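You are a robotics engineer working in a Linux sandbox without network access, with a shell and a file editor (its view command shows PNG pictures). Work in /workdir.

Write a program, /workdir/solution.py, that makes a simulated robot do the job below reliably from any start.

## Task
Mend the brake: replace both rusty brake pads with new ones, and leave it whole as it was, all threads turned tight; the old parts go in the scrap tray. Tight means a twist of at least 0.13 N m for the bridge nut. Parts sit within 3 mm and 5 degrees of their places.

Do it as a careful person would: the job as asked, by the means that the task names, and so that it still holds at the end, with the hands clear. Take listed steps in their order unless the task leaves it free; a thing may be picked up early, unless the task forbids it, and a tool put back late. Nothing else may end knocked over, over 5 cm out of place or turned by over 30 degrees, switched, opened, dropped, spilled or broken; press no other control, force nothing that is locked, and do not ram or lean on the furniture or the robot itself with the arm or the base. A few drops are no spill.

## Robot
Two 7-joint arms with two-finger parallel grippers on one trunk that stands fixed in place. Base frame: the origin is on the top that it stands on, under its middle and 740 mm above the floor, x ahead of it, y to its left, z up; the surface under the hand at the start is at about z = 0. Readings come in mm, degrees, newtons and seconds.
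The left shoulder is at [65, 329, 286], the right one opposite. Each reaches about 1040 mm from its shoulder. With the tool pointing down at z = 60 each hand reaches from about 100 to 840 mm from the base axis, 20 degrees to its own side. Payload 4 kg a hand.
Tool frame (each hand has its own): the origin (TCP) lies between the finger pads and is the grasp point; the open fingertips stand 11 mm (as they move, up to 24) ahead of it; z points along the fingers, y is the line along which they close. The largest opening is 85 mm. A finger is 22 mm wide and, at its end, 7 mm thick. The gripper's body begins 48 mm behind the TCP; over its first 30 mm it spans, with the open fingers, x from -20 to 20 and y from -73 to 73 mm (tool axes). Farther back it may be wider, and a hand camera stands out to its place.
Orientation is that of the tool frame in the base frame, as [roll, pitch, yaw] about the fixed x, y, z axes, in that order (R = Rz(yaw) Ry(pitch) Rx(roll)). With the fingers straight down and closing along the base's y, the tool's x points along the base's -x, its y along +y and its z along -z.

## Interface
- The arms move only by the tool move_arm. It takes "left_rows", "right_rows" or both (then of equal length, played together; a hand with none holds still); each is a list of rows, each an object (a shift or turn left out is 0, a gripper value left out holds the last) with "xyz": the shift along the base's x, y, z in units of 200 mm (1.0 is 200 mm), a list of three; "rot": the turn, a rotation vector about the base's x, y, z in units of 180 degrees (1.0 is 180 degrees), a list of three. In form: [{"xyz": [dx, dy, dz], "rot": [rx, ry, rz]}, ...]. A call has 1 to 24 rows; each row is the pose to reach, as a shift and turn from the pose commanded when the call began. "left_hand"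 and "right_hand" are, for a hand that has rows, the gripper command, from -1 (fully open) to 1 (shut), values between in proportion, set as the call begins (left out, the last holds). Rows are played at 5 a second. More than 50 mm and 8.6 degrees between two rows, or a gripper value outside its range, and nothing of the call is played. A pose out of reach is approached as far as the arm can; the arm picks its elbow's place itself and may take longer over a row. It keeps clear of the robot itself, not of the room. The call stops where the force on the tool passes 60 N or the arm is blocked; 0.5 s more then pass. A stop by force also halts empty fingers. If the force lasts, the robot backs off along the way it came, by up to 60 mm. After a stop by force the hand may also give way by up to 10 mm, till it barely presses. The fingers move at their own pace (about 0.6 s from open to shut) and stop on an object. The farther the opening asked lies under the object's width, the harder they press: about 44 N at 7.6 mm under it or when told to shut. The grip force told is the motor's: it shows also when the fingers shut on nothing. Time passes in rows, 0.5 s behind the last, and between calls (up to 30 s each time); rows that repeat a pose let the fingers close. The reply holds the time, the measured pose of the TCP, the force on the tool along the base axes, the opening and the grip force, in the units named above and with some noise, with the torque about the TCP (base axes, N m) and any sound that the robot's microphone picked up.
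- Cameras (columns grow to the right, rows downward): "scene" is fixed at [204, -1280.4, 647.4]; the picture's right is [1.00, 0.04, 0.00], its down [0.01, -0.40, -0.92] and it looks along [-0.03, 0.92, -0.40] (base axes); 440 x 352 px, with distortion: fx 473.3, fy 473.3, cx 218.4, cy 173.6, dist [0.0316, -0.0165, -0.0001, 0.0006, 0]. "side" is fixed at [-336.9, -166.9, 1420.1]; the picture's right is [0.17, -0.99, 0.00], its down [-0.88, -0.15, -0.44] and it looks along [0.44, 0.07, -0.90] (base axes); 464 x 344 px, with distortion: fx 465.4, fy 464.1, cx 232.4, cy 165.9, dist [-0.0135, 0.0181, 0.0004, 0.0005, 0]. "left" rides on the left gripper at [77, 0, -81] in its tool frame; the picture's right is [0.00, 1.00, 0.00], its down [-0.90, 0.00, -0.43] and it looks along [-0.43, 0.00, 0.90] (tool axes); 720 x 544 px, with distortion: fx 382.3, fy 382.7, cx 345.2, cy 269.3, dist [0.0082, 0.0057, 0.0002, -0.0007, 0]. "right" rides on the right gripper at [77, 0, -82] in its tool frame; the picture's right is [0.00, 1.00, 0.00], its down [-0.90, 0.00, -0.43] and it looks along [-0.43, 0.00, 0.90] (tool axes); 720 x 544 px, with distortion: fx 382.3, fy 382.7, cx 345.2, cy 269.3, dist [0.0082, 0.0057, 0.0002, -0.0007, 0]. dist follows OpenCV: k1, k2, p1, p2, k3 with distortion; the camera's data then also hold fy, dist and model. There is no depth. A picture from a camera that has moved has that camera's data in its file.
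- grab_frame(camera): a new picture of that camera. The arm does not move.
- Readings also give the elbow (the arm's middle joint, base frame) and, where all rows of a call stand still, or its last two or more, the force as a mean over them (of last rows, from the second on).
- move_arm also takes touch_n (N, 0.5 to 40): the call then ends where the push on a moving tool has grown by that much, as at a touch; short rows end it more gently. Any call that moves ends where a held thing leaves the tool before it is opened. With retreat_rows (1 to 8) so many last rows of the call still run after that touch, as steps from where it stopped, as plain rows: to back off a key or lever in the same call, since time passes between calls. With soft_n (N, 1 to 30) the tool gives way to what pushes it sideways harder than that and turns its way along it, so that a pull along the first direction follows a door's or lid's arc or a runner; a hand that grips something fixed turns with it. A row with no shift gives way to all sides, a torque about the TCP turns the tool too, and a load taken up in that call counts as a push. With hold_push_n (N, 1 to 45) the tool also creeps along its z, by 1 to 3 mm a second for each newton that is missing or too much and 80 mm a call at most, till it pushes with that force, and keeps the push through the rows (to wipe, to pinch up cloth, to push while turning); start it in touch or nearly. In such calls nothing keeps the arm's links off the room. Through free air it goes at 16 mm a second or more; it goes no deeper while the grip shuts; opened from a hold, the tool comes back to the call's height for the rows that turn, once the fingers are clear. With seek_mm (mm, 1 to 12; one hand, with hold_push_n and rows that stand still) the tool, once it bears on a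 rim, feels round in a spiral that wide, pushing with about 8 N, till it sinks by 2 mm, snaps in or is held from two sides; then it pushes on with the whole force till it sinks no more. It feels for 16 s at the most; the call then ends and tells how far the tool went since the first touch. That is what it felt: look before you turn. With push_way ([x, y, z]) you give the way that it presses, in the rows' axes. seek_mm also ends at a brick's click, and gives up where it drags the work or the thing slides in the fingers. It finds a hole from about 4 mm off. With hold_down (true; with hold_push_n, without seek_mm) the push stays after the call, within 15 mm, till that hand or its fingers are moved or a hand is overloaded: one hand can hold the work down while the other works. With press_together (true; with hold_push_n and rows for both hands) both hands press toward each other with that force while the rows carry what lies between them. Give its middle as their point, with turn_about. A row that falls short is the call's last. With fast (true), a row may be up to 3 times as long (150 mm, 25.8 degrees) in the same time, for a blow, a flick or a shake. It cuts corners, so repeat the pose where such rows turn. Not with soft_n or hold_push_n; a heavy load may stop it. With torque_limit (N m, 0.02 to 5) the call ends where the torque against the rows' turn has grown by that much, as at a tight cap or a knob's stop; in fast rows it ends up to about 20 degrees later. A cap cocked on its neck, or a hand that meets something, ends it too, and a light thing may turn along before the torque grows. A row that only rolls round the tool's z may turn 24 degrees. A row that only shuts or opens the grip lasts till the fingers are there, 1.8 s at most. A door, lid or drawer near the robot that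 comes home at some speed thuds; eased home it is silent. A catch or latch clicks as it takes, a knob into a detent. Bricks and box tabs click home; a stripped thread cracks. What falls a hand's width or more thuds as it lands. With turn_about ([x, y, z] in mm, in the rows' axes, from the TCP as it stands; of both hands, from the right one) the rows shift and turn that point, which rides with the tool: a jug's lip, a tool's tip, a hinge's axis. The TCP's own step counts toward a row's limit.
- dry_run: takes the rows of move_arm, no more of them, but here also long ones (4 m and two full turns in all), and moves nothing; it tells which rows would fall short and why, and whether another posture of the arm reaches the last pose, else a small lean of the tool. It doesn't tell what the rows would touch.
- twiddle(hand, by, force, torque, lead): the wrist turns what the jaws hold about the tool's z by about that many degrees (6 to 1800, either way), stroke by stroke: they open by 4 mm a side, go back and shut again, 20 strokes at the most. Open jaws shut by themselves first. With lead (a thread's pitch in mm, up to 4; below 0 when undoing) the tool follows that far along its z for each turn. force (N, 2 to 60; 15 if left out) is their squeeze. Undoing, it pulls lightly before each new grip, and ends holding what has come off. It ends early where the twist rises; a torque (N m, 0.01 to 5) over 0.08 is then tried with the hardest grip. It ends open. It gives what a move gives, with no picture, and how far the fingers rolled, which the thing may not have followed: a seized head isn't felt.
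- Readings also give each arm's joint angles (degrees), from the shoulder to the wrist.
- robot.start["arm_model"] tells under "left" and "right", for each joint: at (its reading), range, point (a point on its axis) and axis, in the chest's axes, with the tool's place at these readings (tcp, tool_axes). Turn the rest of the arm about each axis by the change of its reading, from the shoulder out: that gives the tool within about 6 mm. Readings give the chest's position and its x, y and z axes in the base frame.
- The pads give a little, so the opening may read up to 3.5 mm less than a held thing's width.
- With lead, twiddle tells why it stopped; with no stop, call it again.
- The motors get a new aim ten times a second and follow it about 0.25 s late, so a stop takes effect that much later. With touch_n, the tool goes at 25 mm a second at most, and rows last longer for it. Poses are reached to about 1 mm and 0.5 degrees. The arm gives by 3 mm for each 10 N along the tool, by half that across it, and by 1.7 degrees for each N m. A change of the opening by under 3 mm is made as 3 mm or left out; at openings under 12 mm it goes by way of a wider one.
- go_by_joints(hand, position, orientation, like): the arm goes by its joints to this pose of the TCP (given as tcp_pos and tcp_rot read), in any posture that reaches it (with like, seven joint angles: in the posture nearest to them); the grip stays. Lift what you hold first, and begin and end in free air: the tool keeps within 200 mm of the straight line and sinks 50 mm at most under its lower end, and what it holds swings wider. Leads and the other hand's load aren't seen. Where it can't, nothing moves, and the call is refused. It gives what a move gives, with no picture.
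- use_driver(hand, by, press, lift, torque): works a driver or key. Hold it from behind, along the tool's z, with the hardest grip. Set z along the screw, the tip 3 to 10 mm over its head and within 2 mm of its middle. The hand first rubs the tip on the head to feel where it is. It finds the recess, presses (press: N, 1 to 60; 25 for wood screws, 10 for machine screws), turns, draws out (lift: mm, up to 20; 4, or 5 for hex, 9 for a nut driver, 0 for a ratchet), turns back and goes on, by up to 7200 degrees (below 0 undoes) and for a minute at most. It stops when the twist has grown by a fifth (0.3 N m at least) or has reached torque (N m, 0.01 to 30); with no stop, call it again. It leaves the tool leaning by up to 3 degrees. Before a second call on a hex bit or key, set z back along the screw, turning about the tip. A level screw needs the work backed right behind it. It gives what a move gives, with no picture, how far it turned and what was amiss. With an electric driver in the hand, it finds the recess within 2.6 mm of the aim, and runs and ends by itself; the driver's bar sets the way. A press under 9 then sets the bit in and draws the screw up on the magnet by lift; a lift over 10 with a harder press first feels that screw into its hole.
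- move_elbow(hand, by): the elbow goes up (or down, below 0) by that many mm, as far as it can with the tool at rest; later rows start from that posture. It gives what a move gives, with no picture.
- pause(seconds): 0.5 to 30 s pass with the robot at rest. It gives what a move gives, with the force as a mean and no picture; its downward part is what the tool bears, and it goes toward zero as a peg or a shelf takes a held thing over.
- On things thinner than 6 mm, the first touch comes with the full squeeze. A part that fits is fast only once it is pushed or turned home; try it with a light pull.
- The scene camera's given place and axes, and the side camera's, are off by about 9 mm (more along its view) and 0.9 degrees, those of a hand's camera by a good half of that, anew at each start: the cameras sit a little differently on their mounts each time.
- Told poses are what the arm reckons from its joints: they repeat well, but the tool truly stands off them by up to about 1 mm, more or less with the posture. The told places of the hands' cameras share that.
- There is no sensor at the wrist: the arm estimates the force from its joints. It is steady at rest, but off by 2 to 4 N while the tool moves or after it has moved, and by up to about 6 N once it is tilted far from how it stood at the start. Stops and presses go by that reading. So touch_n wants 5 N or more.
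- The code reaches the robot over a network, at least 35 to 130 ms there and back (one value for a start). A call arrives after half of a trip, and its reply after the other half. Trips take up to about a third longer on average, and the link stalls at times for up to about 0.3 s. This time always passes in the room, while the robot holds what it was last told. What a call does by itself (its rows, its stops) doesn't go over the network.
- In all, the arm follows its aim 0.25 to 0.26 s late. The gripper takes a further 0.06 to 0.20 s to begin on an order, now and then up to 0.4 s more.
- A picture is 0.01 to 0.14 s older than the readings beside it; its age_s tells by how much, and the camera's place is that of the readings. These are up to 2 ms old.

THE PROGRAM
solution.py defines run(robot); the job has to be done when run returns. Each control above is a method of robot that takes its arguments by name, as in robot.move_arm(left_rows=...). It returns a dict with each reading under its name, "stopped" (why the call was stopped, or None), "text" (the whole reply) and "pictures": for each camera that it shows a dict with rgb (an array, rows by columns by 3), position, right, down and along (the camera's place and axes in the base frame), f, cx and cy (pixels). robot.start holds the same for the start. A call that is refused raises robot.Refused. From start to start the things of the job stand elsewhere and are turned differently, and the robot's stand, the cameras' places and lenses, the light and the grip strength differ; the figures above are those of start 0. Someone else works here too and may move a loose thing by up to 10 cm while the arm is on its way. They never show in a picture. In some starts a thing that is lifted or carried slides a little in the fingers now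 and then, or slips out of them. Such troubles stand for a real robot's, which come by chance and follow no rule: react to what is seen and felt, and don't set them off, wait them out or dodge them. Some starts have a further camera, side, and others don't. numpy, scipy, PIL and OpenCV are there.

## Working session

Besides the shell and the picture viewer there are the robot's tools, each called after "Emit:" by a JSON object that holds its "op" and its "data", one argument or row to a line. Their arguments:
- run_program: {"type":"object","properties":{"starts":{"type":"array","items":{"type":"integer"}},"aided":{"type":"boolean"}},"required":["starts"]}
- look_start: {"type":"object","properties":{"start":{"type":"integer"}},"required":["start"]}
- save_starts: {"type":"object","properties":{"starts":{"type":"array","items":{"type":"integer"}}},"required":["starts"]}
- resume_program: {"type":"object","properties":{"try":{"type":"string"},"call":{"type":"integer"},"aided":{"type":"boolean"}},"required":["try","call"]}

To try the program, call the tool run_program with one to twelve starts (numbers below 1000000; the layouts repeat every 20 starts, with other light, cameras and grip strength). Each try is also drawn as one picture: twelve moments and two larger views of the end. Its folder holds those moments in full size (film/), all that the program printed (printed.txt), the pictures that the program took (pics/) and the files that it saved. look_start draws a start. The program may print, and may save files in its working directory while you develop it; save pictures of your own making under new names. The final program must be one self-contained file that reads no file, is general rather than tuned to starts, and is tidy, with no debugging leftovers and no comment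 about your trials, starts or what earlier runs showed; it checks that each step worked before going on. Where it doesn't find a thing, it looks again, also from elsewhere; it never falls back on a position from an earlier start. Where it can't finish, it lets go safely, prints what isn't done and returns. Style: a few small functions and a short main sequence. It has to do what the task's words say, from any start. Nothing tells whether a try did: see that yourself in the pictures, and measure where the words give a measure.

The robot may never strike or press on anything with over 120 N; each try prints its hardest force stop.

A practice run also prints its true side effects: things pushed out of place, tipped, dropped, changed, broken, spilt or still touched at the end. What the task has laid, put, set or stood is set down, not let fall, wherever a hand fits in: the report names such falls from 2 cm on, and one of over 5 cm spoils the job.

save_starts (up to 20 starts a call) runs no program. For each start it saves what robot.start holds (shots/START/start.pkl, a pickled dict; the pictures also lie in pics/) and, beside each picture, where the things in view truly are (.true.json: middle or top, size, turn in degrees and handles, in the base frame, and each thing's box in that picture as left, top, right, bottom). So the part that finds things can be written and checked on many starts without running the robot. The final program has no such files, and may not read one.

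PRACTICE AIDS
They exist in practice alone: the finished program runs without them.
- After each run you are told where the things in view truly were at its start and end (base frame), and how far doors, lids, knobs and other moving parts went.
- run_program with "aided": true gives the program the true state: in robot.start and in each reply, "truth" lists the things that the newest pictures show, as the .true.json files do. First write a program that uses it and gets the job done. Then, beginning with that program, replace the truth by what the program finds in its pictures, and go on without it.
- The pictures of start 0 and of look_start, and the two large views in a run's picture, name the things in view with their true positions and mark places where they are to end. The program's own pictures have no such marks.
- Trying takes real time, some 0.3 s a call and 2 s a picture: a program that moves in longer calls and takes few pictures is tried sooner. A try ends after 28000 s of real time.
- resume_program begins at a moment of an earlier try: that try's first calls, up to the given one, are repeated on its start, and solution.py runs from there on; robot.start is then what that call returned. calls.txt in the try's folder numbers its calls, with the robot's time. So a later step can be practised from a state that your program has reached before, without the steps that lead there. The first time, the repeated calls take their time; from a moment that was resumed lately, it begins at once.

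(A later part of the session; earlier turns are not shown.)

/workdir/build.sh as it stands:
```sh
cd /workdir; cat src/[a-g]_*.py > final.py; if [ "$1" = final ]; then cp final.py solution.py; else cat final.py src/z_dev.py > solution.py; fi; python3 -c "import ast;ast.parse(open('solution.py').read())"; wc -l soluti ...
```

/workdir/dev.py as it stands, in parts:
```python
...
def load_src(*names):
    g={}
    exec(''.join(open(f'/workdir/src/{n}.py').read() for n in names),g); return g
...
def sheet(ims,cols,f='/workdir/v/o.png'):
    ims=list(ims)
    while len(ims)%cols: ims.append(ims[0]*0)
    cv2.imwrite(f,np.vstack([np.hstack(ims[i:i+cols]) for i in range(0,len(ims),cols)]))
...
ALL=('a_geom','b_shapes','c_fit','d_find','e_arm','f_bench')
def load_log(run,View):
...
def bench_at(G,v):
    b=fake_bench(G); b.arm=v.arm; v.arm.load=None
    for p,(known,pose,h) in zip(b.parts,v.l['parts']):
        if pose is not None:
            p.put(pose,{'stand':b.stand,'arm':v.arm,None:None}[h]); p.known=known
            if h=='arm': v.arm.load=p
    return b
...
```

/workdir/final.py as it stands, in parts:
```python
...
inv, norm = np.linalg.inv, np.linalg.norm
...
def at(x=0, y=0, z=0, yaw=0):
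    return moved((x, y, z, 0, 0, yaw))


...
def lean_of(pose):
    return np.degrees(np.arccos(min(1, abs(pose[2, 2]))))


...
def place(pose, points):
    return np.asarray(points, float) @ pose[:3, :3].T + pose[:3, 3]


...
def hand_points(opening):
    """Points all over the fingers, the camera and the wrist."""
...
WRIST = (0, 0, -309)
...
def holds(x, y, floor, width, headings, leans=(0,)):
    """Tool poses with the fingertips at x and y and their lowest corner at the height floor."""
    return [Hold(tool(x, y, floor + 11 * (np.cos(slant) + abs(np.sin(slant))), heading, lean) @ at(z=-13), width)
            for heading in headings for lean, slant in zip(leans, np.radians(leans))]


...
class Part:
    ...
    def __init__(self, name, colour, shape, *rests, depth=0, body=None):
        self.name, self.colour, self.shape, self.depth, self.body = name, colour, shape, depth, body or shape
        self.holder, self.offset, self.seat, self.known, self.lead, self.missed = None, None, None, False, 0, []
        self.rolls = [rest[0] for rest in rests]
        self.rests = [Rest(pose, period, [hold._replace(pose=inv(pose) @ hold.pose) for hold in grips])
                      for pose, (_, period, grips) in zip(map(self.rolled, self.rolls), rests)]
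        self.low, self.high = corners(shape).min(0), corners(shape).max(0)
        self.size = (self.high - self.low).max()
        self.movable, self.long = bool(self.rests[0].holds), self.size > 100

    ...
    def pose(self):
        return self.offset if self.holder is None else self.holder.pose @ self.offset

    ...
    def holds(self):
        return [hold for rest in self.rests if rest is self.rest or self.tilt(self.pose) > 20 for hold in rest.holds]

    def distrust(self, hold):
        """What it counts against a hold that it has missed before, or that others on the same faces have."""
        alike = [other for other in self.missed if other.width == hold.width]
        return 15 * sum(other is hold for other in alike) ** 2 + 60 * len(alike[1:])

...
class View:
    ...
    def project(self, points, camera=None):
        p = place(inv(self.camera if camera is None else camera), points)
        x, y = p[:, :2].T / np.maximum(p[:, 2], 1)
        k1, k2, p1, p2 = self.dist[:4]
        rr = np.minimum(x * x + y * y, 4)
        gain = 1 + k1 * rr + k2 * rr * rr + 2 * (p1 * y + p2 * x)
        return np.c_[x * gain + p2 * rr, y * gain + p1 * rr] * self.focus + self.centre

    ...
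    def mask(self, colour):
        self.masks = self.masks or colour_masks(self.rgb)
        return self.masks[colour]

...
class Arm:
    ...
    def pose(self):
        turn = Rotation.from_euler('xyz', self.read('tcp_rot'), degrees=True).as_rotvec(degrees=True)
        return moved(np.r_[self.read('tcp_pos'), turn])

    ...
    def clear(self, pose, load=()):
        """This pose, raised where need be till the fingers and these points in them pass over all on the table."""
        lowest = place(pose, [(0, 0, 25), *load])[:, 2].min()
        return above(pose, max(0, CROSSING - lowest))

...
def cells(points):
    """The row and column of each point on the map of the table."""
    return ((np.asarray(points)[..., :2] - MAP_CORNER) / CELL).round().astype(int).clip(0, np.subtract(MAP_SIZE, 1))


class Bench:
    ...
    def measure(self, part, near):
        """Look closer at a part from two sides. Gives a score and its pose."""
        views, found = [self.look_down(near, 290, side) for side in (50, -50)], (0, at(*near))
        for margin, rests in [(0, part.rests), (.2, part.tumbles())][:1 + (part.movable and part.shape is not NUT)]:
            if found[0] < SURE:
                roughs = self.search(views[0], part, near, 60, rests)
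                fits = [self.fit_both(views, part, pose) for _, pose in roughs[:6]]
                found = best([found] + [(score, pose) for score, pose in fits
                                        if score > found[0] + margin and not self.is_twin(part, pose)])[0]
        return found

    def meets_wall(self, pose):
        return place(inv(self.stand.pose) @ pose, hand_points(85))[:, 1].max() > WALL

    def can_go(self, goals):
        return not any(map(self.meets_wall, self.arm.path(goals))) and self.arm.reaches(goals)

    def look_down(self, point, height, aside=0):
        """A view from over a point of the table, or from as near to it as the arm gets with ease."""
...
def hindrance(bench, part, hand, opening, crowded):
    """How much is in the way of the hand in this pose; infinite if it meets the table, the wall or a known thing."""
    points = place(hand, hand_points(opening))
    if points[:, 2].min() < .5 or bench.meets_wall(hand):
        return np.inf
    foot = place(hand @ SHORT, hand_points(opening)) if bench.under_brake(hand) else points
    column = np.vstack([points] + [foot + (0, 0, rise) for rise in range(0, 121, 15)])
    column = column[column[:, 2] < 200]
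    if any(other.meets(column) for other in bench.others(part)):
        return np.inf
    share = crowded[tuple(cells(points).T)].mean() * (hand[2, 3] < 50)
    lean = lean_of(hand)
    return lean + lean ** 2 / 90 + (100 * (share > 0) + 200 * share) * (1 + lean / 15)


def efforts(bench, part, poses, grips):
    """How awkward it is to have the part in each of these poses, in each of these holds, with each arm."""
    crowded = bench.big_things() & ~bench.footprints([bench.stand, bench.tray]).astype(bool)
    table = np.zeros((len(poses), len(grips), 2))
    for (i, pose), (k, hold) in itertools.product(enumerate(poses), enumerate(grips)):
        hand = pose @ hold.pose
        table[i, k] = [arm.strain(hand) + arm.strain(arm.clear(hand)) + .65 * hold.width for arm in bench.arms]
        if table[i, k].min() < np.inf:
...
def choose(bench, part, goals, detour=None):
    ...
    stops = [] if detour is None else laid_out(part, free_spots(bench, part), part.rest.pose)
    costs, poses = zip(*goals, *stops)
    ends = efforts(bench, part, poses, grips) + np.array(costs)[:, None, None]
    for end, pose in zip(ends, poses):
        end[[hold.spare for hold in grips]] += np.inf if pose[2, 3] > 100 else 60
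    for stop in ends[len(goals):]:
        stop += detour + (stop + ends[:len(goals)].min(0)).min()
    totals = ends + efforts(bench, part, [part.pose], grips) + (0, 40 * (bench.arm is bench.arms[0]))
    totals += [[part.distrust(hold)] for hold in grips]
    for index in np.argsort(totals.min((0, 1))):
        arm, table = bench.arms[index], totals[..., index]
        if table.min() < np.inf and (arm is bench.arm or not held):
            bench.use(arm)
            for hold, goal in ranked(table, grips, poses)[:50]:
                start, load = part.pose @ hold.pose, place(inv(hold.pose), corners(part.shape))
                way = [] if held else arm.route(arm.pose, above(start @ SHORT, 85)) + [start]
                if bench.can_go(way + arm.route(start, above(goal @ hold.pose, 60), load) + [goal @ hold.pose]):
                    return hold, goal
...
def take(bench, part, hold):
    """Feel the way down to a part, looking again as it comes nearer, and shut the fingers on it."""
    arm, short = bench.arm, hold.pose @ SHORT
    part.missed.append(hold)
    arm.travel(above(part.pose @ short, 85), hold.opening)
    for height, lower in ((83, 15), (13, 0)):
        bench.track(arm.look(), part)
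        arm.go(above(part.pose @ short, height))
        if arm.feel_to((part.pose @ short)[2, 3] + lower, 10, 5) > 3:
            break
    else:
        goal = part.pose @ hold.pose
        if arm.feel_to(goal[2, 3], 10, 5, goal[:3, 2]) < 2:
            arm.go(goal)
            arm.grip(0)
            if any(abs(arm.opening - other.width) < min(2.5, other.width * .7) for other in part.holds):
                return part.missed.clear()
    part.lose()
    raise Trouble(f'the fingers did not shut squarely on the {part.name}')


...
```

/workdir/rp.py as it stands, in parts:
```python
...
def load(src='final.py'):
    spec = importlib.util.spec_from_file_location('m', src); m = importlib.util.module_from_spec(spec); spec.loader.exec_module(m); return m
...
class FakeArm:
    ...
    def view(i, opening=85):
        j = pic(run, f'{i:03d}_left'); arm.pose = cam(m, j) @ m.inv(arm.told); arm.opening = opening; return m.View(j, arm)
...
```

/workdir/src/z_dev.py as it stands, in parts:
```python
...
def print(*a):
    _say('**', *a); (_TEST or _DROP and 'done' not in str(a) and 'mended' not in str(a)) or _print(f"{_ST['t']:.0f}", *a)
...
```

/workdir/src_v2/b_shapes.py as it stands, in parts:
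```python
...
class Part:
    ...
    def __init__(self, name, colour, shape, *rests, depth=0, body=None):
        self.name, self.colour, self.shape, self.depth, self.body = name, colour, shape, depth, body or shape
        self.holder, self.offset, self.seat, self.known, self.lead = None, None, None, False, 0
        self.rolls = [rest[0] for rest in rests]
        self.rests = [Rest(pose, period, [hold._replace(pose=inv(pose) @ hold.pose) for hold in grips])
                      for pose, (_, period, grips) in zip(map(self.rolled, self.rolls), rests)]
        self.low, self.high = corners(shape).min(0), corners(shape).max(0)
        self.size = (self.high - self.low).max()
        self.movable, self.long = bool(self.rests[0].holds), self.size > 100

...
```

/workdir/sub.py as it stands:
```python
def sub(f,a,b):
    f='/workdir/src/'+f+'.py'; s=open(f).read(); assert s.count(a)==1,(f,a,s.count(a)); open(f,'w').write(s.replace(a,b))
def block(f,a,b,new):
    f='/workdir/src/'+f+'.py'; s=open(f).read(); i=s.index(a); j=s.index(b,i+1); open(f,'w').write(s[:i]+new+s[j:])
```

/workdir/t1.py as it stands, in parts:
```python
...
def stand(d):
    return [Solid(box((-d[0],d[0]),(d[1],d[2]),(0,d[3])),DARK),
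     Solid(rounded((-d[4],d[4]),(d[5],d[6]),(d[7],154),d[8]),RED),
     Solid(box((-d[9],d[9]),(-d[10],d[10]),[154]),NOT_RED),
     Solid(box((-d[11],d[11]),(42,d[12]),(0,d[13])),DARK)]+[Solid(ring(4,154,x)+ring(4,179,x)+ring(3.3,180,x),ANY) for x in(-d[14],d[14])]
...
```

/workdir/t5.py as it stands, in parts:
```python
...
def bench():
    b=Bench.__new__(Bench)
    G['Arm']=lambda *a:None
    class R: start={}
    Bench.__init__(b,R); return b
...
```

View /workdir/runs/040_start59/film.png

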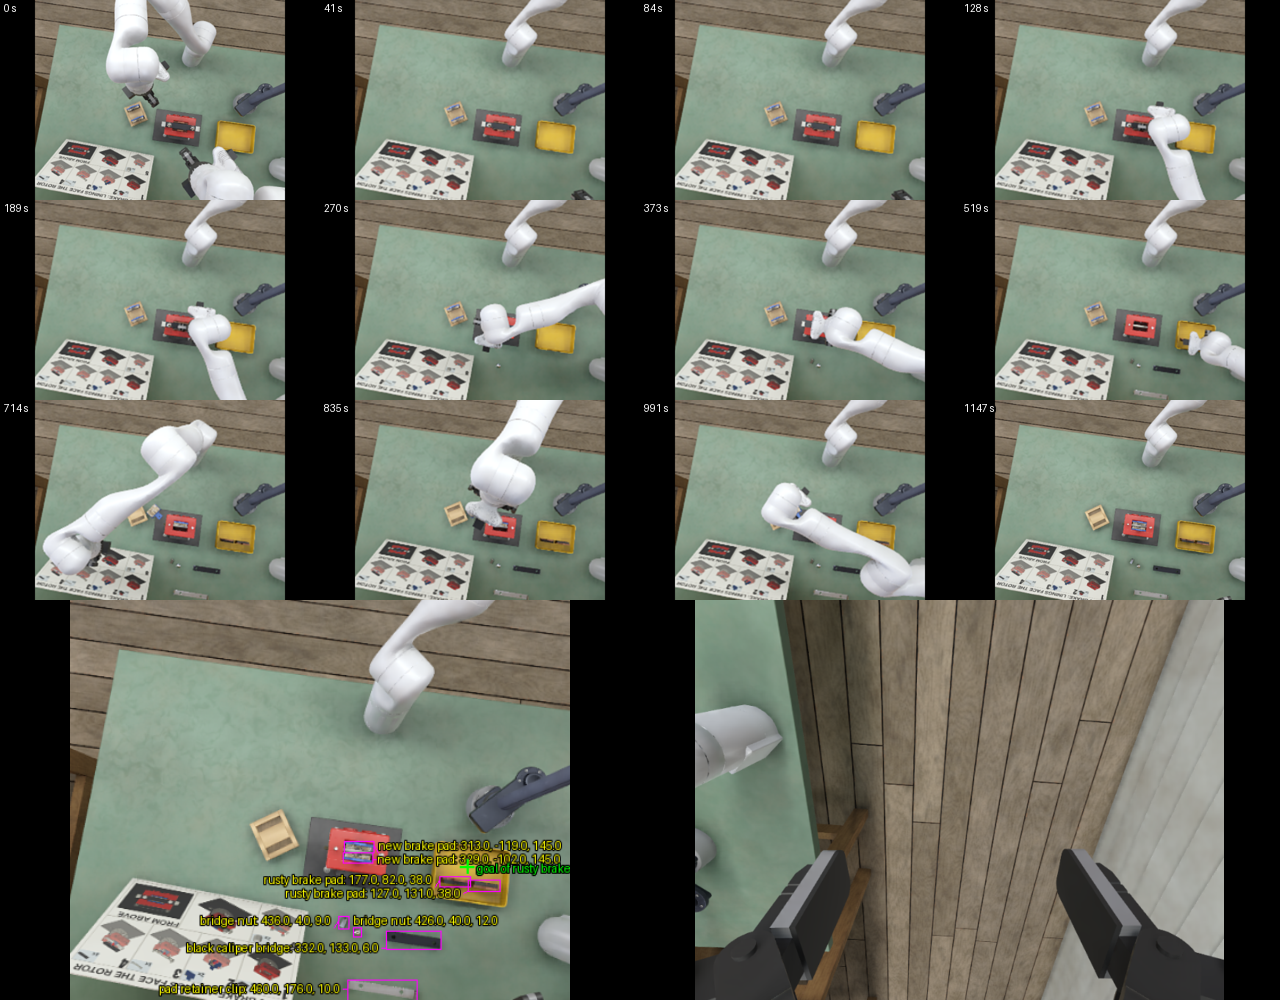

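```bash
cd /workdir; cp solution_038.py solution.py; cat t21.py; echo ------; cat t35.py | head -50; echo -----; cat src/c_fit.py | sed -n 1,75p; grep -B3 -A1 leant runs/029_start57/trace.txt | cut -c1-170 | head -24
```

```text
from dev import *
G=load_src(*ALL); ims=[]
for a in sys.argv[1:]:
    run,ns=a.split(':')
    L,V=load_log(run,G['View']); N=[l['n'] for l in L['views']]
    for n in ns.split(','):
        n=max(k for k in N if k<=int(n)); v=V[n]; im=cv2.resize(np.ascontiguousarray(v.raw[...,::-1]),(600,453),interpolation=cv2.INTER_AREA)
        cv2.putText(im,f"{run} {n} z{v.tool[2,3]:.0f}",(3,14),0,.45,(0,255,255),1); ims.append(im)
sheet(ims,2)
------
import glob,re,pickle,os,numpy as np
rows=[]
for r in sorted(glob.glob('runs/0*_start*')):
    if not os.path.exists(r+'/trace.txt'): continue
    T=open(r+'/trace.txt').read().split('\n')
    try: L=pickle.load(open(r+'/log.pkl','rb')); E={e['n']:e for e in L['events']}; S=[v for v in L['views'] if v['parts'][0][1] is not None][-1]['parts'][0][1]
    except Exception: continue
    for i,l in enumerate(T):
        m=re.search(r'#(\d+) \*\* the (.*) (slipped out|was dropped)',l)
        if not m: continue
        e=E[int(m[1])]; side='right' if any(k.startswith('right') for k in e['kw']) else 'left'
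        p=(np.linalg.inv(S)@np.r_[e['r'][side+'_tcp_pos'],1])[:3]; end=None
        for k in T[i+1:]:
            c=re.search(r'choose \w+ '+m[2]+r' .*twist \S+ \S+ \[(.*?)\]',k)
            if c: end=np.array(c[1].split(),float); break
            if 'nowhere' in k: break
        rows.append((r[5:],m[2],m[3][:4],p.round(),end))
for name in ('bridge nut','new pad','rusty pad','bridge','clip'):
    R=[x for x in rows if x[1]==name]; d=[np.linalg.norm(x[3][:2]-x[4][:2]) for x in R if x[4] is not None and x[3][2]>180]; lo=[np.linalg.norm(x[3][:2]-x[4][:2]) for x in R if x[4] is not None and x[3][2]<=180]
    print(name,len(R),'high',len(d),np.percentile(d,[50,90,100]).round() if d else '','low',len(lo),np.percentile(lo,[50,100]).round() if lo else '','lost:',[(x[0],x[2],x[3].tolist()) for x in R if x[4] is None])
print('real',[(x[0][:3]+x[0][9:],x[1][:3]+x[1][-3:],x[3].astype(int).tolist()) for x in rows if x[2]=='slip'])
-----


# ---------------------------------------------------------------- fitting shapes to pictures

class View:
    """A picture of a hand camera, with the tool's pose and the things that may hide others."""

    def __init__(self, picture, arm):
        self.rgb = cv2.GaussianBlur(picture['rgb'].astype(np.float32), (0, 0), 0.8)
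        self.focus = np.array([picture['f'], picture.get('fy', picture['f'])])
        self.centre = np.array([picture['cx'], picture['cy']])
        self.dist = np.array(picture.get('dist', np.zeros(5)), float)
        self.arm, self.tool = arm, arm.pose
        self.hiders, self.masks = [(gripper_shape(arm.opening), self.tool)], None

    @property
    def camera(self):
        return self.tool @ self.arm.mount

    def project(self, points, camera=None):
        p = place(inv(self.camera if camera is None else camera), points)
        x, y = p[:, :2].T / np.maximum(p[:, 2], 1)
        k1, k2, p1, p2 = self.dist[:4]
        rr = np.minimum(x * x + y * y, 4)
        gain = 1 + k1 * rr + k2 * rr * rr + 2 * (p1 * y + p2 * x)
        return np.c_[x * gain + p2 * rr, y * gain + p1 * rr] * self.focus + self.centre

    def on_level(self, pixels, z):
        """Where the rays through these pixels meet the height z."""
        matrix = np.c_[np.diag([*self.focus, 0])[:, :2], [*self.centre, 1]]
        flat = cv2.undistortPoints(np.array(pixels, float).reshape(-1, 1, 2), matrix, self.dist)[:, 0]
        rays, eye = np.c_[flat, np.ones(len(flat))] @ self.camera[:3, :3].T, self.camera[:3, 3]
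        return eye + rays * ((z - eye[2]) / np.minimum(rays[:, 2], -1e-3))[:, None]

    def shows(self, pixels, margin=3):
        return np.all((pixels > margin) & (pixels < np.array(self.rgb.shape[1::-1]) - 1 - margin), axis=-1)

    def colours(self, pixels):
        where = np.moveaxis(pixels, -1, 0)[::-1]
        return np.stack([map_coordinates(self.rgb[..., c], where, order=1, mode='nearest') for c in range(3)], -1)

    def mask(self, colour):
        self.masks = self.masks or colour_masks(self.rgb)
        return self.masks[colour]

    def hidden(self, points, solids, pose, margin):
        points, eye = place(inv(pose), points), place(inv(pose), self.camera[:3, 3])
        result = np.zeros(len(points), bool)
        for planes in (s.planes for s in solids if not s.flat):
            start = points @ planes[:, :3].T + planes[:, 3] - margin
            slope = (eye - points) @ planes[:, :3].T + 1e-9
            enter = np.where(slope < 0, -start / slope, 0).max(1).clip(0)
            result |= enter < np.where(slope > 0, -start / slope, 1).min(1).clip(None, 1)
        return result

    def outline(self, shape, pose):
        """The shape's visible outline: points in its own frame, outward normals in the picture, tints."""
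        found = []
        for solid in (s for s in shape if (len(s.showing(pose)) if s.glints else s.drawn)):
            pixels = self.project(place(pose, solid.points))
            loop = cv2.convexHull(pixels.astype(np.float32), returnPoints=False)[:, 0]
            sides = np.roll(pixels[loop], -1, 0) - pixels[loop]
            lengths = norm(sides, axis=1) + 1e-9
            count = int(np.clip(lengths.sum() / 3, 8, 160))
            along = (np.arange(count) + .5) * lengths.sum() / count
            i = np.searchsorted(lengths.cumsum(), along)
            share = ((lengths.cumsum()[i] - along) / lengths[i])[:, None]
            points = solid.points[loop[i]] * share + solid.points[np.roll(loop, -1)[i]] * (1 - share)
            world = place(pose, points)
            seen = self.shows(self.project(world))
            seen &= ~self.hidden(world, [s for s in shape if s is not solid], pose, -.2 if solid.flat else .2)
            nearer = world + (self.camera[:3, 3] - world) * .015
            for solids, where in self.hiders:
                seen &= ~self.hidden(nearer, solids, where, .8)
            normals = sides[i][:, ::-1] * (1, -1) / lengths[i, None]
581 #342 measure new pad 1.90 tilt 0 [192  51   7] 
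596 #347 choose right new pad w24 rest2>0 lean 50>40 twist -22 3 [192  51   7] [-240  180    0] cpu 43
599 #349   fit new pad z126 q0.58 lead 0.40 
605 #352   !! the right wrist leant on something, up to 13 N
605 #353   fit new pad z58 q0.58 lead 0.40 
606 #354   !! the right wrist leant on something, up to 10 N
607 #355   !! the right wrist leant on something, up to 10 N
608 #357   !! the right wrist leant on something, up to 4 N
608 #357 ** the fingers did not shut squarely on the new pad
```

```bash
cd /workdir; cat dev.py; python3 - <<'E'
import pickle,numpy as np
np.set_printoptions(precision=0,suppress=True)
for run,a,b in (('040_start59',114,132),('029_start57',330,348)):
    L=pickle.load(open(f'runs/{run}/log.pkl','rb'))
    for v in L['views']:
        if a<=v['n']<=b: print(run,v['n'],v['side'],(np.linalg.inv(v['parts'][0][1])@v['T'])[:3,3])
E
```

```text
import pickle,glob,sys,os,json
import numpy as np,cv2
np.set_printoptions(precision=2,suppress=True,linewidth=200)
def load_src(*names):
    g={}
    exec(''.join(open(f'/workdir/src/{n}.py').read() for n in names),g); return g
class FakeArm: pass
def cam_pose(c):
    T=np.eye(4); T[:3,:3]=np.array([c['right'],c['down'],c['along']]).T; T[:3,3]=c['position']
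    u,_,v=np.linalg.svd(T[:3,:3]); T[:3,:3]=u@v; return T
def load_run(run,View):
    L=pickle.load(open(f'/workdir/runs/{run}/log.pkl','rb'))
    fs=[f for f in sorted(glob.glob(f'/workdir/runs/{run}/pics/*.png')) if '/000_' not in f]
    arms={}; out=[]
    for l,f in zip(L,fs):
        a=arms.get(l['side'])
        if a is None: a=arms[l['side']]=FakeArm(); a.mount=np.linalg.inv(l['T'])@cam_pose(l['cam']); a.told=a.mount.copy()
        a.pose=l['T']; a.opening=l['w']
        pic=dict(l['cam'],rgb=cv2.imread(f)[...,::-1]); v=View(pic,a); v.l=l; v.raw=pic['rgb']; v.f=f; out.append(v)
    return out
def draw(v,items,crop=None,S=2,size=None):
    im=cv2.resize(np.ascontiguousarray(v.raw[...,::-1]),None,fx=S,fy=S,interpolation=cv2.INTER_CUBIC); allp=[]
    for shape,pose in items:
        pts,n,t=v.outline(shape,pose); px=v.project(pts@pose[:3,:3].T+pose[:3,3]); allp.append(px)
        for p in px: cv2.circle(im,tuple(np.round(((p+.5)*S-.5)*16).astype(int)),14,(255,255,0),-1,cv2.LINE_AA,4)
    if crop:
        p=np.vstack(allp); c=(p.min(0)+p.max(0))/2 if len(p) else np.array([360,272]); h=int((np.ptp(p,axis=0).max()/2+15)*S) if len(p) else 200
        im=cv2.resize(cv2.getRectSubPix(im,(2*h,2*h),tuple(map(float,c*S))),(crop,crop),interpolation=cv2.INTER_AREA)
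    return im
def sheet(ims,cols,f='/workdir/v/o.png'):
    ims=list(ims)
    while len(ims)%cols: ims.append(ims[0]*0)
    cv2.imwrite(f,np.vstack([np.hstack(ims[i:i+cols]) for i in range(0,len(ims),cols)]))
def bundle(G,groups,make,d,dspread,reaches=(6,4,3,2,2),mount=True,pspread=(3,3,0,0,0,2),noise=(.4,.4,.4,.06,.06,.06)):
    """groups: list of [pose, views]; make(d)->shape. Fits dims, group poses, mounts, per view noise"""
    from scipy.spatial import cKDTree
    moved,place=G['moved'],G['place']
    d=np.array(d,float); d0=d.copy(); dspread=np.array(dspread,float)
    arms=list({id(v.arm):v.arm for _,vs in groups for v in vs}.values())
    allv=[(gi,v) for gi,(_,vs) in enumerate(groups) for v in vs]
    K=len(d); n=K+6*len(arms)+6*len(groups)+6*len(allv)
    sc=np.r_[dspread,np.tile((5,5,5,1,1,1) if mount else (0,)*6,len(arms)),np.tile(pspread,len(groups)),np.tile(noise,len(allv))]
    x=np.zeros(n); m0=[a.mount.copy() for a in arms]; p0=[g[0].copy() for g in groups]; t0=[v.tool.copy() for _,v in allv]
    for reach in reaches:
        S=make(d); Sd=[make(d+.1*np.eye(K)[k]) for k in range(K)]
        J=[];r=[];w=[]
        for vi,(gi,v) in enumerate(allv):
            P=groups[gi][0]; pts,nr,tg,cl=v.edges(S,P,reach)
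            if len(pts)==0: continue
            f=lambda p,P=P,C=v.camera:((v.project(place(P,p),C)-tg)*nr).sum(1)
            r0=f(pts); j=np.zeros((len(pts),n))
            # derivative of each point by dims: from the segment it lies on
            allp=np.vstack([s.points for s in S if s.tint is not None]); own=np.concatenate([[i]*len(s.points) for i,s in enumerate(S) if s.tint is not None])
            segs=[];off=0
            for s in S:
                if s.tint is None: continue
                lp=cv2.convexHull(v.project(place(P,s.points)).astype(np.float32),returnPoints=False)[:,0]+off; off+=len(s.points); segs+=list(zip(lp,np.roll(lp,-1)))
            segs=np.array(segs); A,Bq=allp[segs[:,0]],allp[segs[:,1]]
            t=(((pts[:,None]-A)*(Bq-A)).sum(2)/(((Bq-A)**2).sum(1)+1e-9)).clip(0,1); e=np.linalg.norm(A+t[...,None]*(Bq-A)-pts[:,None],axis=2); b=e.argmin(1); t=t[np.arange(len(b)),b][:,None]
            for k in range(K):
                if dspread[k]:
                    ap=np.vstack([s.points for s in Sd[k] if s.tint is not None]); j[:,k]=(f(ap[segs[b,0]]*(1-t)+ap[segs[b,1]]*t)-r0)/.1
            ai=[id(a) for a in arms].index(id(v.arm))
            for k in range(6):
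                E=moved(.05*np.eye(6)[k])
                j[:,K+6*ai+k]=(f(pts,C=v.camera@E)-r0)/.05
                j[:,K+6*len(arms)+6*gi+k]=(f(pts,P=P@E)-r0)/.05
                j[:,K+6*len(arms)+6*len(groups)+6*vi+k]=(f(pts,C=v.tool@E@v.arm.mount)-r0)/.05
            J.append(j);r.append(r0);w.append(cl)
        J=np.vstack(J);r=np.concatenate(r);w=np.concatenate(w); fr=np.flatnonzero(sc); J=J[:,fr]; ch=np.zeros(len(fr))
        for width in np.geomspace(reach,reach/4,5):
            W=J.T*w/(1+((r+J@ch)/width)**2)**2
            ch=-np.linalg.solve(W@J+np.diag(sc[fr]**-2.),W@r+x[fr]/sc[fr]**2)
        x[fr]+=ch; d=d0+x[:K]
        for i,a in enumerate(arms): a.mount=m0[i]@moved(x[K+6*i:K+6*i+6])
        o=K+6*len(arms)
        for i,g in enumerate(groups): g[0]=p0[i]@moved(x[o+6*i:o+6*i+6])
        o+=6*len(groups)
        for i,(_,v) in enumerate(allv): v.tool=t0[i]@moved(x[o+6*i:o+6*i+6])
    e=r+J@ch
    print('dims',d,'inl',np.mean(np.abs(e)<1).round(2),'med',np.median(np.abs(e)).round(2))
    for (_,v),t in zip(allv,t0): v.fixed=v.tool; v.tool=t
    return d,x[o:].reshape(-1,6)
def truth(v,name,near=None):
    L=[t for t in v.l['truth'] if t['name']==name]
    if not L: return None
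    t=min(L,key=lambda t:0 if near is None else np.linalg.norm(np.array(t['centre'])-near))
    a=np.radians(t['yaw']); T=np.eye(4); T[:2,:2]=[[np.cos(a),-np.sin(a)],[np.sin(a),np.cos(a)]]; T[:3,3]=[*t['centre'][:2],t['foot_top_z'][0]]; return T
ALL=('a_geom','b_shapes','c_fit','d_find','e_arm','f_bench')
def load_log(run,View):
    L=pickle.load(open(f'/workdir/runs/{run}/log.pkl','rb'))
    fs=[f for f in sorted(glob.glob(f'/workdir/runs/{run}/pics/*.png')) if '/000_' not in f]; fs.sort(key=lambda f:int(f.split('/')[-1].split('_')[0]))
    V={}
    class Lazy(dict):
        def __missing__(s,n):
            l,f=V[n]; a=FakeArm(); a.mount=l['mount']; a.pose=l['T']; a.opening=l['w']; a.calibrated=True
            pic=dict(l['cam'],rgb=cv2.imread(f)[...,::-1]); v=View(pic,a); v.l=l; v.raw=pic['rgb']; v.f=f; v.n=n; return v
    for l,f in zip(L['views'],fs): V[l['n']]=(l,f)
    return L,Lazy()
def shapes(G): return {'brake':G['STAND'],'scrap tray':G['TRAY'],'bridge':G['BRIDGE'],'clip':G['CLIP'],'bridge nut':G['NUT'],'rusty pad':G['pad_shape'](G['ANY']),'new pad':G['pad_shape'](G['BLUE'])}
def fit_image(G,V,f,size=390,pose=None):
    S=shapes(G); v=V[f['n']]; v.hiders[1:]=[(S[n],p) for n,p in f['hiders'] if n!='scrap tray']
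    im=draw(v,[(S[f['name']],f['pose'] if pose is None else pose)],size,S=3); cv2.putText(im,f"{v.f.split('/')[3]} #{f['n']} q{f['q']:.2f}",(3,14),0,.5,(0,255,255),1); return im
def fake_bench(G):
    b=G['Bench'].__new__(G['Bench']); A=G['Arm']; G['Arm']=lambda *a:FakeArm()
    class R: start={}
    b.__init__(R); G['Arm']=A; return b
def centre(G,part,pose):
    p=G['corners'](part.shape); return G['place'](pose,(p.min(0)+p.max(0))/2)
def bench_at(G,v):
    b=fake_bench(G); b.arm=v.arm; v.arm.load=None
    for p,(known,pose,h) in zip(b.parts,v.l['parts']):
        if pose is not None:
            p.put(pose,{'stand':b.stand,'arm':v.arm,None:None}[h]); p.known=known
            if h=='arm': v.arm.load=p
    return b
PI=dict(stand=0,tray=1,bridge=2,clip=3,nut0=4,nut1=5,old0=6,old1=7,new0=8,new1=9)
040_start59 114 right [-24. 131. 289.]
040_start59 119 right [230.   1. 400.]
040_start59 122 right [ 74.  23. 290.]
040_start59 125 right [ 73. -77. 290.]
040_start59 129 right [-121.  150.  420.]
029_start57 336 right [113.  22. 400.]
029_start57 339 right [208. 131. 291.]
029_start57 342 right [133.  50. 290.]
029_start57 345 right [-120.  150.  419.]
```

```bash
cd /workdir; sed -n 1,50p src/d_find.py
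```

```text
# ---------------------------------------------------------------- finding things by their colour

def colour_masks(sharp):
    """The pixels of each colour. Green is the table's; steel is grey that stands out from what is round it."""
    rgb = cv2.GaussianBlur(sharp, (0, 0), 1) + 2
    around = cv2.medianBlur(rgb.clip(1, 255).astype(np.uint8), 71).astype(np.float32)
    r, g, b = np.moveaxis(rgb / rgb[..., 1:2], -1, 0)
    light = rgb[..., 1]
    greenish = (r < .96) & (b < .98) & (light > 50)
    table = np.median(np.dstack([r, light, b])[greenish], 0) if greenish.sum() > 500 else (.86, 125, .85)
    redder, bluer = r - table[0], b - table[2]
    green = (.7 * redder + .3 * bluer < .075) & (np.abs(.3 * redder - .7 * bluer) < .15) & (light > 25)
    bright = ~green & (light > 1.3 * around[..., 1])
    unlike = ~green & (np.abs(r - around[..., 0] / around[..., 1]) > .07) & (light > .7 * table[1])
    glint = sharp.mean(2) > 1.2 * np.maximum(cv2.medianBlur(sharp.mean(2).astype(np.uint8), 15), .8 * table[1])
    return {'green': green & ~glint,
            'red': (r > 1.47) & (np.abs(1 - b) < .13 * r) & (r * light > 45),
            'rust': (r > 1.27) & (r < 1.8) & (b > .64) & (b < .88),
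            'blue': (r < .76 * b) & (b > 1.18) & (b * light > 35),
            'yellow': (b < .47) & (r < 1.67) & (light > 45),
            'black': ~green & (r < 1.25) & (bluer > 0) & (light < .85 * table[1]),
            'pale': ~green & (r < 1.25) & (b > .8) & (b < 1.2) & (light > table[1]),
            'steel': (r < 1.35) & (b > .6) & (b < 1.3) & (bright | unlike | glint)}


def best(found):
    return sorted(found, key=lambda item: -item[0])


def paint(canvas, polygons, value):
    for pixels in polygons:
        cv2.fillConvexPoly(canvas, cv2.convexHull((pixels * 16).astype(np.int32)), value, shift=4)
    return canvas


def stencil(view, part, pose, scale):
    """Weights that reward a part's colour on it and punish it round it, and their corner in the scaled picture."""
    eye, layers = place(inv(pose), view.camera[:3, 3]), []
    for solid in sorted(part.shape, key=lambda solid: -norm(solid.points.mean(0) - eye)):
        alike = solid.colour == part.colour
        layers += [(solid.points, int(alike and not solid.flat)), (solid.showing(pose), 2)][:1 + alike]
    layers = [(view.project(place(pose, points)) * scale, value) for points, value in layers if len(points)]
    own = np.vstack([pixels for pixels, value in layers if value == 2])
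    corner = np.floor(own.min(0)) - 6
    canvas = np.zeros((own.max(0) - corner + 7).astype(int).clip(13, 200)[::-1], np.uint8)
    for pixels, value in layers:
        paint(canvas, [pixels - corner], value)
    inside = (canvas == 2).astype(np.float32)
```

```bash
cd /workdir; cat > t37.py <<'E'
from dev import *
G=load_src(*ALL,'g_job'); place=G['place']; ims=[]
def wood(v):
    rgb=cv2.GaussianBlur(v.rgb,(0,0),1)+2; r,g,b=np.moveaxis(rgb/rgb[...,1:2],-1,0)
    return (r>1.05)&(r<1.45)&(b>.5)&(b<.85)
for run,ns,after in (('040_start59',(122,125),129),('029_start57',(339,342),345)):
    L,V=load_log(run,G['View']); b=bench_at(G,V[after]); pad=[p for p in b.new_pads if p.known and not p.upright][0]; vs=[V[n] for n in ns]
    for v in vs:
        im=np.ascontiguousarray(v.raw[...,::-1]).copy(); im[wood(v)]=(255,0,255); ims.append(cv2.resize(im,(600,453),interpolation=cv2.INTER_AREA))
    print(run)
    for h in pad.holds:
        hand=pad.pose@h.pose; p=place(hand,G['hand_points'](h.opening)); p=p[p[:,2]<25]
        on=np.all([wood(v)[tuple(v.project(p).astype(int).clip(0,(719,543)).T[::-1])] for v in vs],0)
        hin=G['hindrance'](b,pad,hand,h.opening,np.zeros(G['MAP_SIZE']))
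        if hin<np.inf: print(' ',h.width,'head',round(G['heading_of'](hand)),'lean',round(G['lean_of'](hand)),'n',len(p),'share',on.mean().round(2),'hin',round(hin))
sheet(ims,2)
E
python3 t37.py
```

```text
040_start59
  24 head -79 lean 40 n 190 share 0.0 hin 58
  24 head -79 lean 50 n 166 share 0.01 hin 78
  24 head 101 lean 40 n 190 share 0.0 hin 58
  24 head 101 lean 50 n 142 share 0.0 hin 78
  60 head -79 lean 20 n 154 share 0.1 hin 24
  60 head -79 lean 40 n 110 share 0.15 hin 58
  60 head -79 lean 50 n 130 share 0.14 hin 78
  60 head 101 lean 20 n 154 share 0.1 hin 24
  60 head 101 lean 40 n 110 share 0.15 hin 58
  60 head 101 lean 50 n 106 share 0.17 hin 78
  40 head -169 lean 0 n 240 share 0.2 hin 0
  40 head -169 lean 20 n 182 share 0.19 hin 24
  40 head -169 lean 40 n 124 share 0.16 hin 58
  40 head -169 lean 50 n 164 share 0.05 hin 78
  40 head -169 lean 50 n 140 share 0.15 hin 78
  40 head 11 lean 0 n 240 share 0.2 hin 0
  40 head 11 lean 20 n 182 share 0.19 hin 24
  40 head 11 lean 40 n 124 share 0.16 hin 58
  40 head 11 lean 50 n 164 share 0.13 hin 78
  40 head 11 lean 50 n 140 share 0.06 hin 78
  40 head -169 lean 20 n 182 share 0.0 hin 24
  40 head -169 lean 40 n 124 share 0.0 hin 58
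  40 head -169 lean 50 n 164 share 0.0 hin 78
  40 head -169 lean 50 n 140 share 0.0 hin 78
  40 head 11 lean 20 n 182 share 0.0 hin 24
  40 head 11 lean 40 n 124 share 0.0 hin 58
  40 head 11 lean 50 n 164 share 0.05 hin 78
  40 head 11 lean 50 n 140 share 0.0 hin 78
029_start57
  24 head -30 lean 0 n 264 share 0.31 hin 0
  24 head -30 lean 20 n 258 share 0.31 hin 24
  24 head -30 lean 20 n 258 share 0.36 hin 24
  24 head -30 lean 40 n 278 share 0.31 hin 58
  24 head -30 lean 40 n 262 share 0.39 hin 58
  24 head -30 lean 50 n 340 share 0.31 hin 78
  24 head -30 lean 50 n 304 share 0.38 hin 78
  24 head 150 lean 0 n 264 share 0.31 hin 0
  24 head 150 lean 20 n 258 share 0.36 hin 24
  24 head 150 lean 20 n 258 share 0.31 hin 24
  24 head 150 lean 40 n 278 share 0.37 hin 58
  24 head 150 lean 40 n 262 share 0.32 hin 58
  24 head 150 lean 50 n 340 share 0.34 hin 78
  24 head 150 lean 50 n 304 share 0.34 hin 78
  60 head -30 lean 0 n 240 share 0.2 hin 0
  60 head -30 lean 20 n 224 share 0.18 hin 24
  60 head -30 lean 20 n 224 share 0.2 hin 24
  60 head -30 lean 40 n 216 share 0.16 hin 58
  60 head -30 lean 40 n 200 share 0.18 hin 58
  60 head -30 lean 50 n 290 share 0.21 hin 78
  60 head -30 lean 50 n 254 share 0.14 hin 78
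  60 head 150 lean 0 n 240 share 0.2 hin 0
  60 head 150 lean 20 n 224 share 0.2 hin 24
  60 head 150 lean 20 n 224 share 0.18 hin 24
  60 head 150 lean 40 n 216 share 0.16 hin 58
  60 head 150 lean 40 n 200 share 0.17 hin 58
  60 head 150 lean 50 n 290 share 0.12 hin 78
  60 head 150 lean 50 n 254 share 0.24 hin 78
  68 head -120 lean 0 n 240 share 0.07 hin 0
  68 head -120 lean 20 n 216 share 0.04 hin 24
  68 head -120 lean 20 n 216 share 0.06 hin 24
  68 head -120 lean 40 n 212 share 0.06 hin 58
  68 head -120 lean 40 n 196 share 0.07 hin 58
  68 head -120 lean 50 n 236 share 0.12 hin 78
  68 head -120 lean 50 n 200 share 0.06 hin 78
  68 head 60 lean 0 n 240 share 0.07 hin 0
  68 head 60 lean 20 n 216 share 0.06 hin 24
  68 head 60 lean 20 n 216 share 0.04 hin 24
  68 head 60 lean 40 n 212 share 0.07 hin 58
  68 head 60 lean 40 n 196 share 0.07 hin 58
  68 head 60 lean 50 n 236 share 0.06 hin 78
  68 head 60 lean 50 n 200 share 0.08 hin 78
  40 head -120 lean 0 n 264 share 0.0 hin 0
  40 head -120 lean 20 n 256 share 0.0 hin 24
  40 head -120 lean 20 n 256 share 0.0 hin 24
  40 head -120 lean 40 n 268 share 0.03 hin 58
  40 head -120 lean 40 n 252 share 0.0 hin 58
  40 head -120 lean 50 n 330 share 0.05 hin 78
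  40 head -120 lean 50 n 294 share 0.0 hin 78
  40 head 60 lean 0 n 264 share 0.0 hin 0
  40 head 60 lean 20 n 256 share 0.0 hin 24
  40 head 60 lean 20 n 256 share 0.0 hin 24
  40 head 60 lean 40 n 268 share 0.0 hin 58
  40 head 60 lean 40 n 252 share 0.0 hin 58
  40 head 60 lean 50 n 330 share 0.0 hin 78
  40 head 60 lean 50 n 294 share 0.0 hin 78
  40 head -120 lean 0 n 264 share 0.2 hin 0
  40 head -120 lean 20 n 256 share 0.21 hin 24
  40 head -120 lean 20 n 256 share 0.26 hin 24
  40 head -120 lean 40 n 268 share 0.21 hin 58
  40 head -120 lean 40 n 252 share 0.22 hin 58
  40 head -120 lean 50 n 330 share 0.23 hin 78
  40 head -120 lean 50 n 294 share 0.2 hin 78
  40 head 60 lean 0 n 264 share 0.2 hin 0
  40 head 60 lean 20 n 256 share 0.26 hin 24
  40 head 60 lean 20 n 256 share 0.21 hin 24
  40 head 60 lean 40 n 268 share 0.21 hin 58
  40 head 60 lean 40 n 252 share 0.23 hin 58
  40 head 60 lean 50 n 330 share 0.18 hin 78
  40 head 60 lean 50 n 294 share 0.26 hin 78
```

View /workdir/v/o.png

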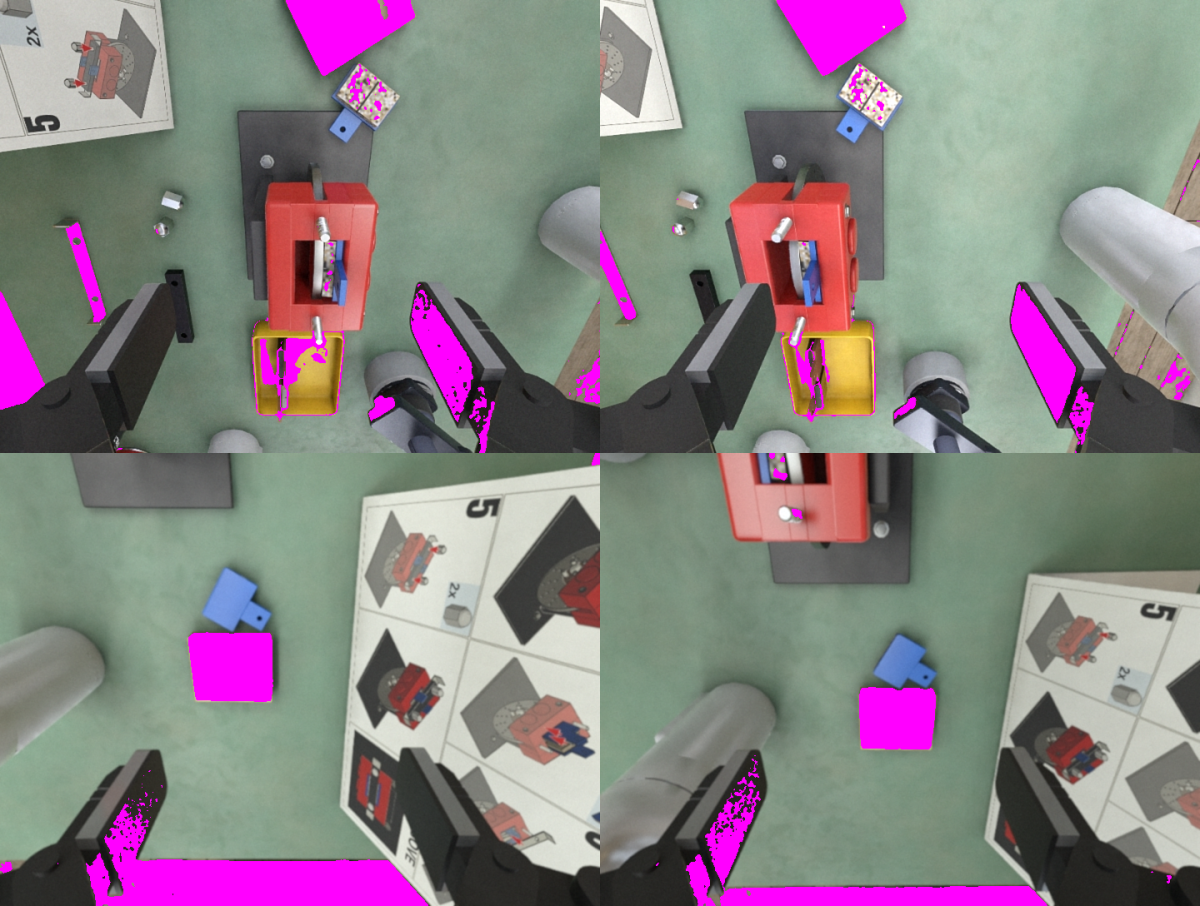

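```bash
cd /workdir; python3 - <<'E'
from sub import *
sub('d_find',"""            'black': ~green""","""            'wood': (r > 1.05) & (r < 1.45) & (b > .5) & (b < .85),
            'black': ~green""") if False else None
E
cat sub.py; grep -ho "lean [0-9]*>[0-9]*" runs/0[1-4]*/trace.txt | sort | uniq -c | sort -rn | head -30 | tr '\n' ';'
```

```text
def sub(f,a,b):
    f='/workdir/src/'+f+'.py'; s=open(f).read(); assert s.count(a)==1,(f,a,s.count(a)); open(f,'w').write(s.replace(a,b))
def block(f,a,b,new):
    f='/workdir/src/'+f+'.py'; s=open(f).read(); i=s.index(a); j=s.index(b,i+1); open(f,'w').write(s[:i]+new+s[j:])
    793 lean 0>0;    131 lean 15>15;     36 lean 40>50;     27 lean 30>30;     24 lean 50>40;     18 lean 0>40;     17 lean 20>70;     11 lean 25>35;     10 lean 0>55;      9 lean 20>20;      5 lean 1>0;      4 lean 52>40;      4 lean 25>25;      2 lean 53>40;      2 lean 15>42;      2 lean 0>60;      1 lean 9>0;      1 lean 6>0;      1 lean 5>0;      1 lean 59>30;      1 lean 4>20;      1 lean 4>0;      1 lean 49>40;      1 lean 49>15;      1 lean 40>40;      1 lean 32>20;      1 lean 27>20;      1 lean 22>40;      1 lean 1>40;      1 lean 19>0;
```

```bash
cd /workdir; python3 - <<'E'
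from sub import *
sub('d_find',"""            'black': ~green""","""            'wood': (r > 1.05) & (r < 1.45) & (b > .5) & (b < .85),
            'black': ~green""")
sub('b_shapes',"""        self.holder, self.offset, self.seat, self.known, self.lead, self.missed = None, None, None, False, 0, []
""","""        self.holder, self.offset, self.seat, self.known, self.lead = None, None, None, False, 0
        self.missed, self.views = [], []
""")
sub('f_bench',"""        views, found = [self.look_down(near, 290, side) for side in (50, -50)], (0, at(*near))
""","""        part.views = views = [self.look_down(near, 290, side) for side in (50, -50)]
        found = 0, at(*near)
""")
sub('f_bench',"""    def can_go(self, goals):
""","""    def crowds_wrist(self, pose):
        \"\"\"Whether the wrist of a leaning hand would come too near to the caliper.\"\"\"
        wrist = place(inv(self.stand.pose) @ pose, WRIST)
        return norm(np.maximum(0, np.abs(wrist) - (62, 56, 180))) < 75

    def can_go(self, goals):
""")
sub('g_job',"""    if points[:, 2].min() < .5 or bench.meets_wall(hand):
""","""    if points[:, 2].min() < .5 or bench.meets_wall(hand) or bench.crowds_wrist(hand):
""")
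sub('g_job',"""    share = crowded[tuple(cells(points).T)].mean() * (hand[2, 3] < 50)
    lean = lean_of(hand)
    return lean + lean ** 2 / 90 + (100 * (share > 0) + 200 * share) * (1 + lean / 15)
""","""    lean = lean_of(hand)
    share = crowded[tuple(cells(points).T)].mean() * (hand[2, 3] < 50 or lean > 35)
    return lean + lean ** 2 / 90 + (100 * (share > 0) + 200 * share) * (1 + lean / 15)


def over_block(part, hold):
    \"\"\"How many points of the fingertips both close views of a part show over the wooden block.\"\"\"
    points = place(part.pose @ hold.pose, hand_points(hold.opening))
    votes = sum(map_coordinates(view.mask('wood'), view.project(points).T[::-1], order=0) for view in part.views)
    return np.sum((votes == 2) & (points[:, 2] < 25))
""")
sub('g_job',"""    totals += [[part.distrust(hold)] for hold in grips]
""","""    totals += [[part.distrust(hold) + 10 * over_block(part, hold)] for hold in grips]
""")
sub('g_job',"""                return part.missed.clear()
""","""                part.missed, part.views = [], []
                return
""")
E
cat > t38.py <<'E'
from dev import *
G=load_src(*ALL,'g_job'); place=G['place']
for run,ns,after in (('040_start59',(122,125),129),('029_start57',(339,342),345)):
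    L,V=load_log(run,G['View']); b=bench_at(G,V[after]); pad=[p for p in b.new_pads if p.known and not p.upright][0]
    print(run,[G['over_block'](pad,h) for h in pad.holds[:3]]); pad.views=[V[n] for n in ns]
    print([(h.width,round(G['lean_of'](pad.pose@h.pose)),int(G['over_block'](pad,h)),bool(b.crowds_wrist(pad.pose@h.pose))) for h in pad.holds if G['hindrance'](b,pad,pad.pose@h.pose,h.opening,np.zeros(G['MAP_SIZE']))<np.inf])
L,V=load_log('040_start59',G['View']); b=bench_at(G,V[289]); print(b.crowds_wrist(V[289].tool),b.crowds_wrist(G['above'](V[289].tool,-60)))
E
python3 t38.py; sh build.sh
```

```text
040_start59 [np.int64(0), np.int64(0), np.int64(0)]
[(24, 40, 0, False), (24, 50, 1, False), (24, 40, 0, False), (24, 50, 0, False), (60, 20, 15, False), (60, 40, 16, False), (60, 50, 17, False), (60, 20, 15, False), (60, 40, 16, False), (60, 50, 17, False), (40, 0, 47, False), (40, 20, 34, False), (40, 40, 19, False), (40, 50, 7, False), (40, 50, 20, False), (40, 0, 47, False), (40, 20, 34, False), (40, 40, 19, False), (40, 50, 20, False), (40, 50, 7, False), (40, 20, 0, False), (40, 40, 0, False), (40, 50, 0, False), (40, 50, 0, False), (40, 20, 0, False), (40, 40, 0, False), (40, 50, 8, False), (40, 50, 0, False)]
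029_start57 [np.int64(0), np.int64(0), np.int64(0)]
[(24, 0, 81, False), (24, 20, 83, False), (24, 20, 95, False), (24, 40, 86, False), (24, 40, 104, False), (24, 50, 106, False), (24, 50, 115, False), (24, 0, 81, False), (24, 20, 95, False), (24, 20, 83, False), (24, 40, 104, False), (24, 40, 86, False), (24, 50, 115, False), (24, 50, 106, False), (60, 0, 51, False), (60, 20, 42, False), (60, 20, 45, False), (60, 40, 34, False), (60, 40, 36, False), (60, 50, 62, False), (60, 50, 37, False), (60, 0, 51, False), (60, 20, 45, False), (60, 20, 42, False), (60, 40, 36, False), (60, 40, 34, False), (60, 50, 37, False), (60, 50, 62, False), (68, 0, 18, False), (68, 20, 8, False), (68, 20, 14, False), (68, 40, 13, False), (68, 40, 25, False), (68, 50, 30, False), (68, 50, 13, False), (68, 0, 18, False), (68, 20, 14, False), (68, 20, 8, False), (68, 40, 25, False), (68, 40, 13, False), (68, 50, 13, False), (68, 50, 18, False), (40, 0, 0, False), (40, 20, 0, False), (40, 20, 0, False), (40, 40, 8, False), (40, 40, 0, False), (40, 50, 16, False), (40, 50, 0, False), (40, 0, 0, False), (40, 20, 0, False), (40, 20, 0, False), (40, 40, 0, False), (40, 40, 0, False), (40, 50, 0, False), (40, 50, 0, False), (40, 0, 68, False), (40, 20, 54, False), (40, 20, 67, False), (40, 40, 58, False), (40, 40, 59, False), (40, 50, 80, False), (40, 50, 60, False), (40, 0, 68, False), (40, 20, 67, False), (40, 20, 54, False), (40, 40, 59, False), (40, 40, 58, False), (40, 50, 60, False), (40, 50, 80, False)]
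True True
1675 solution.py
```

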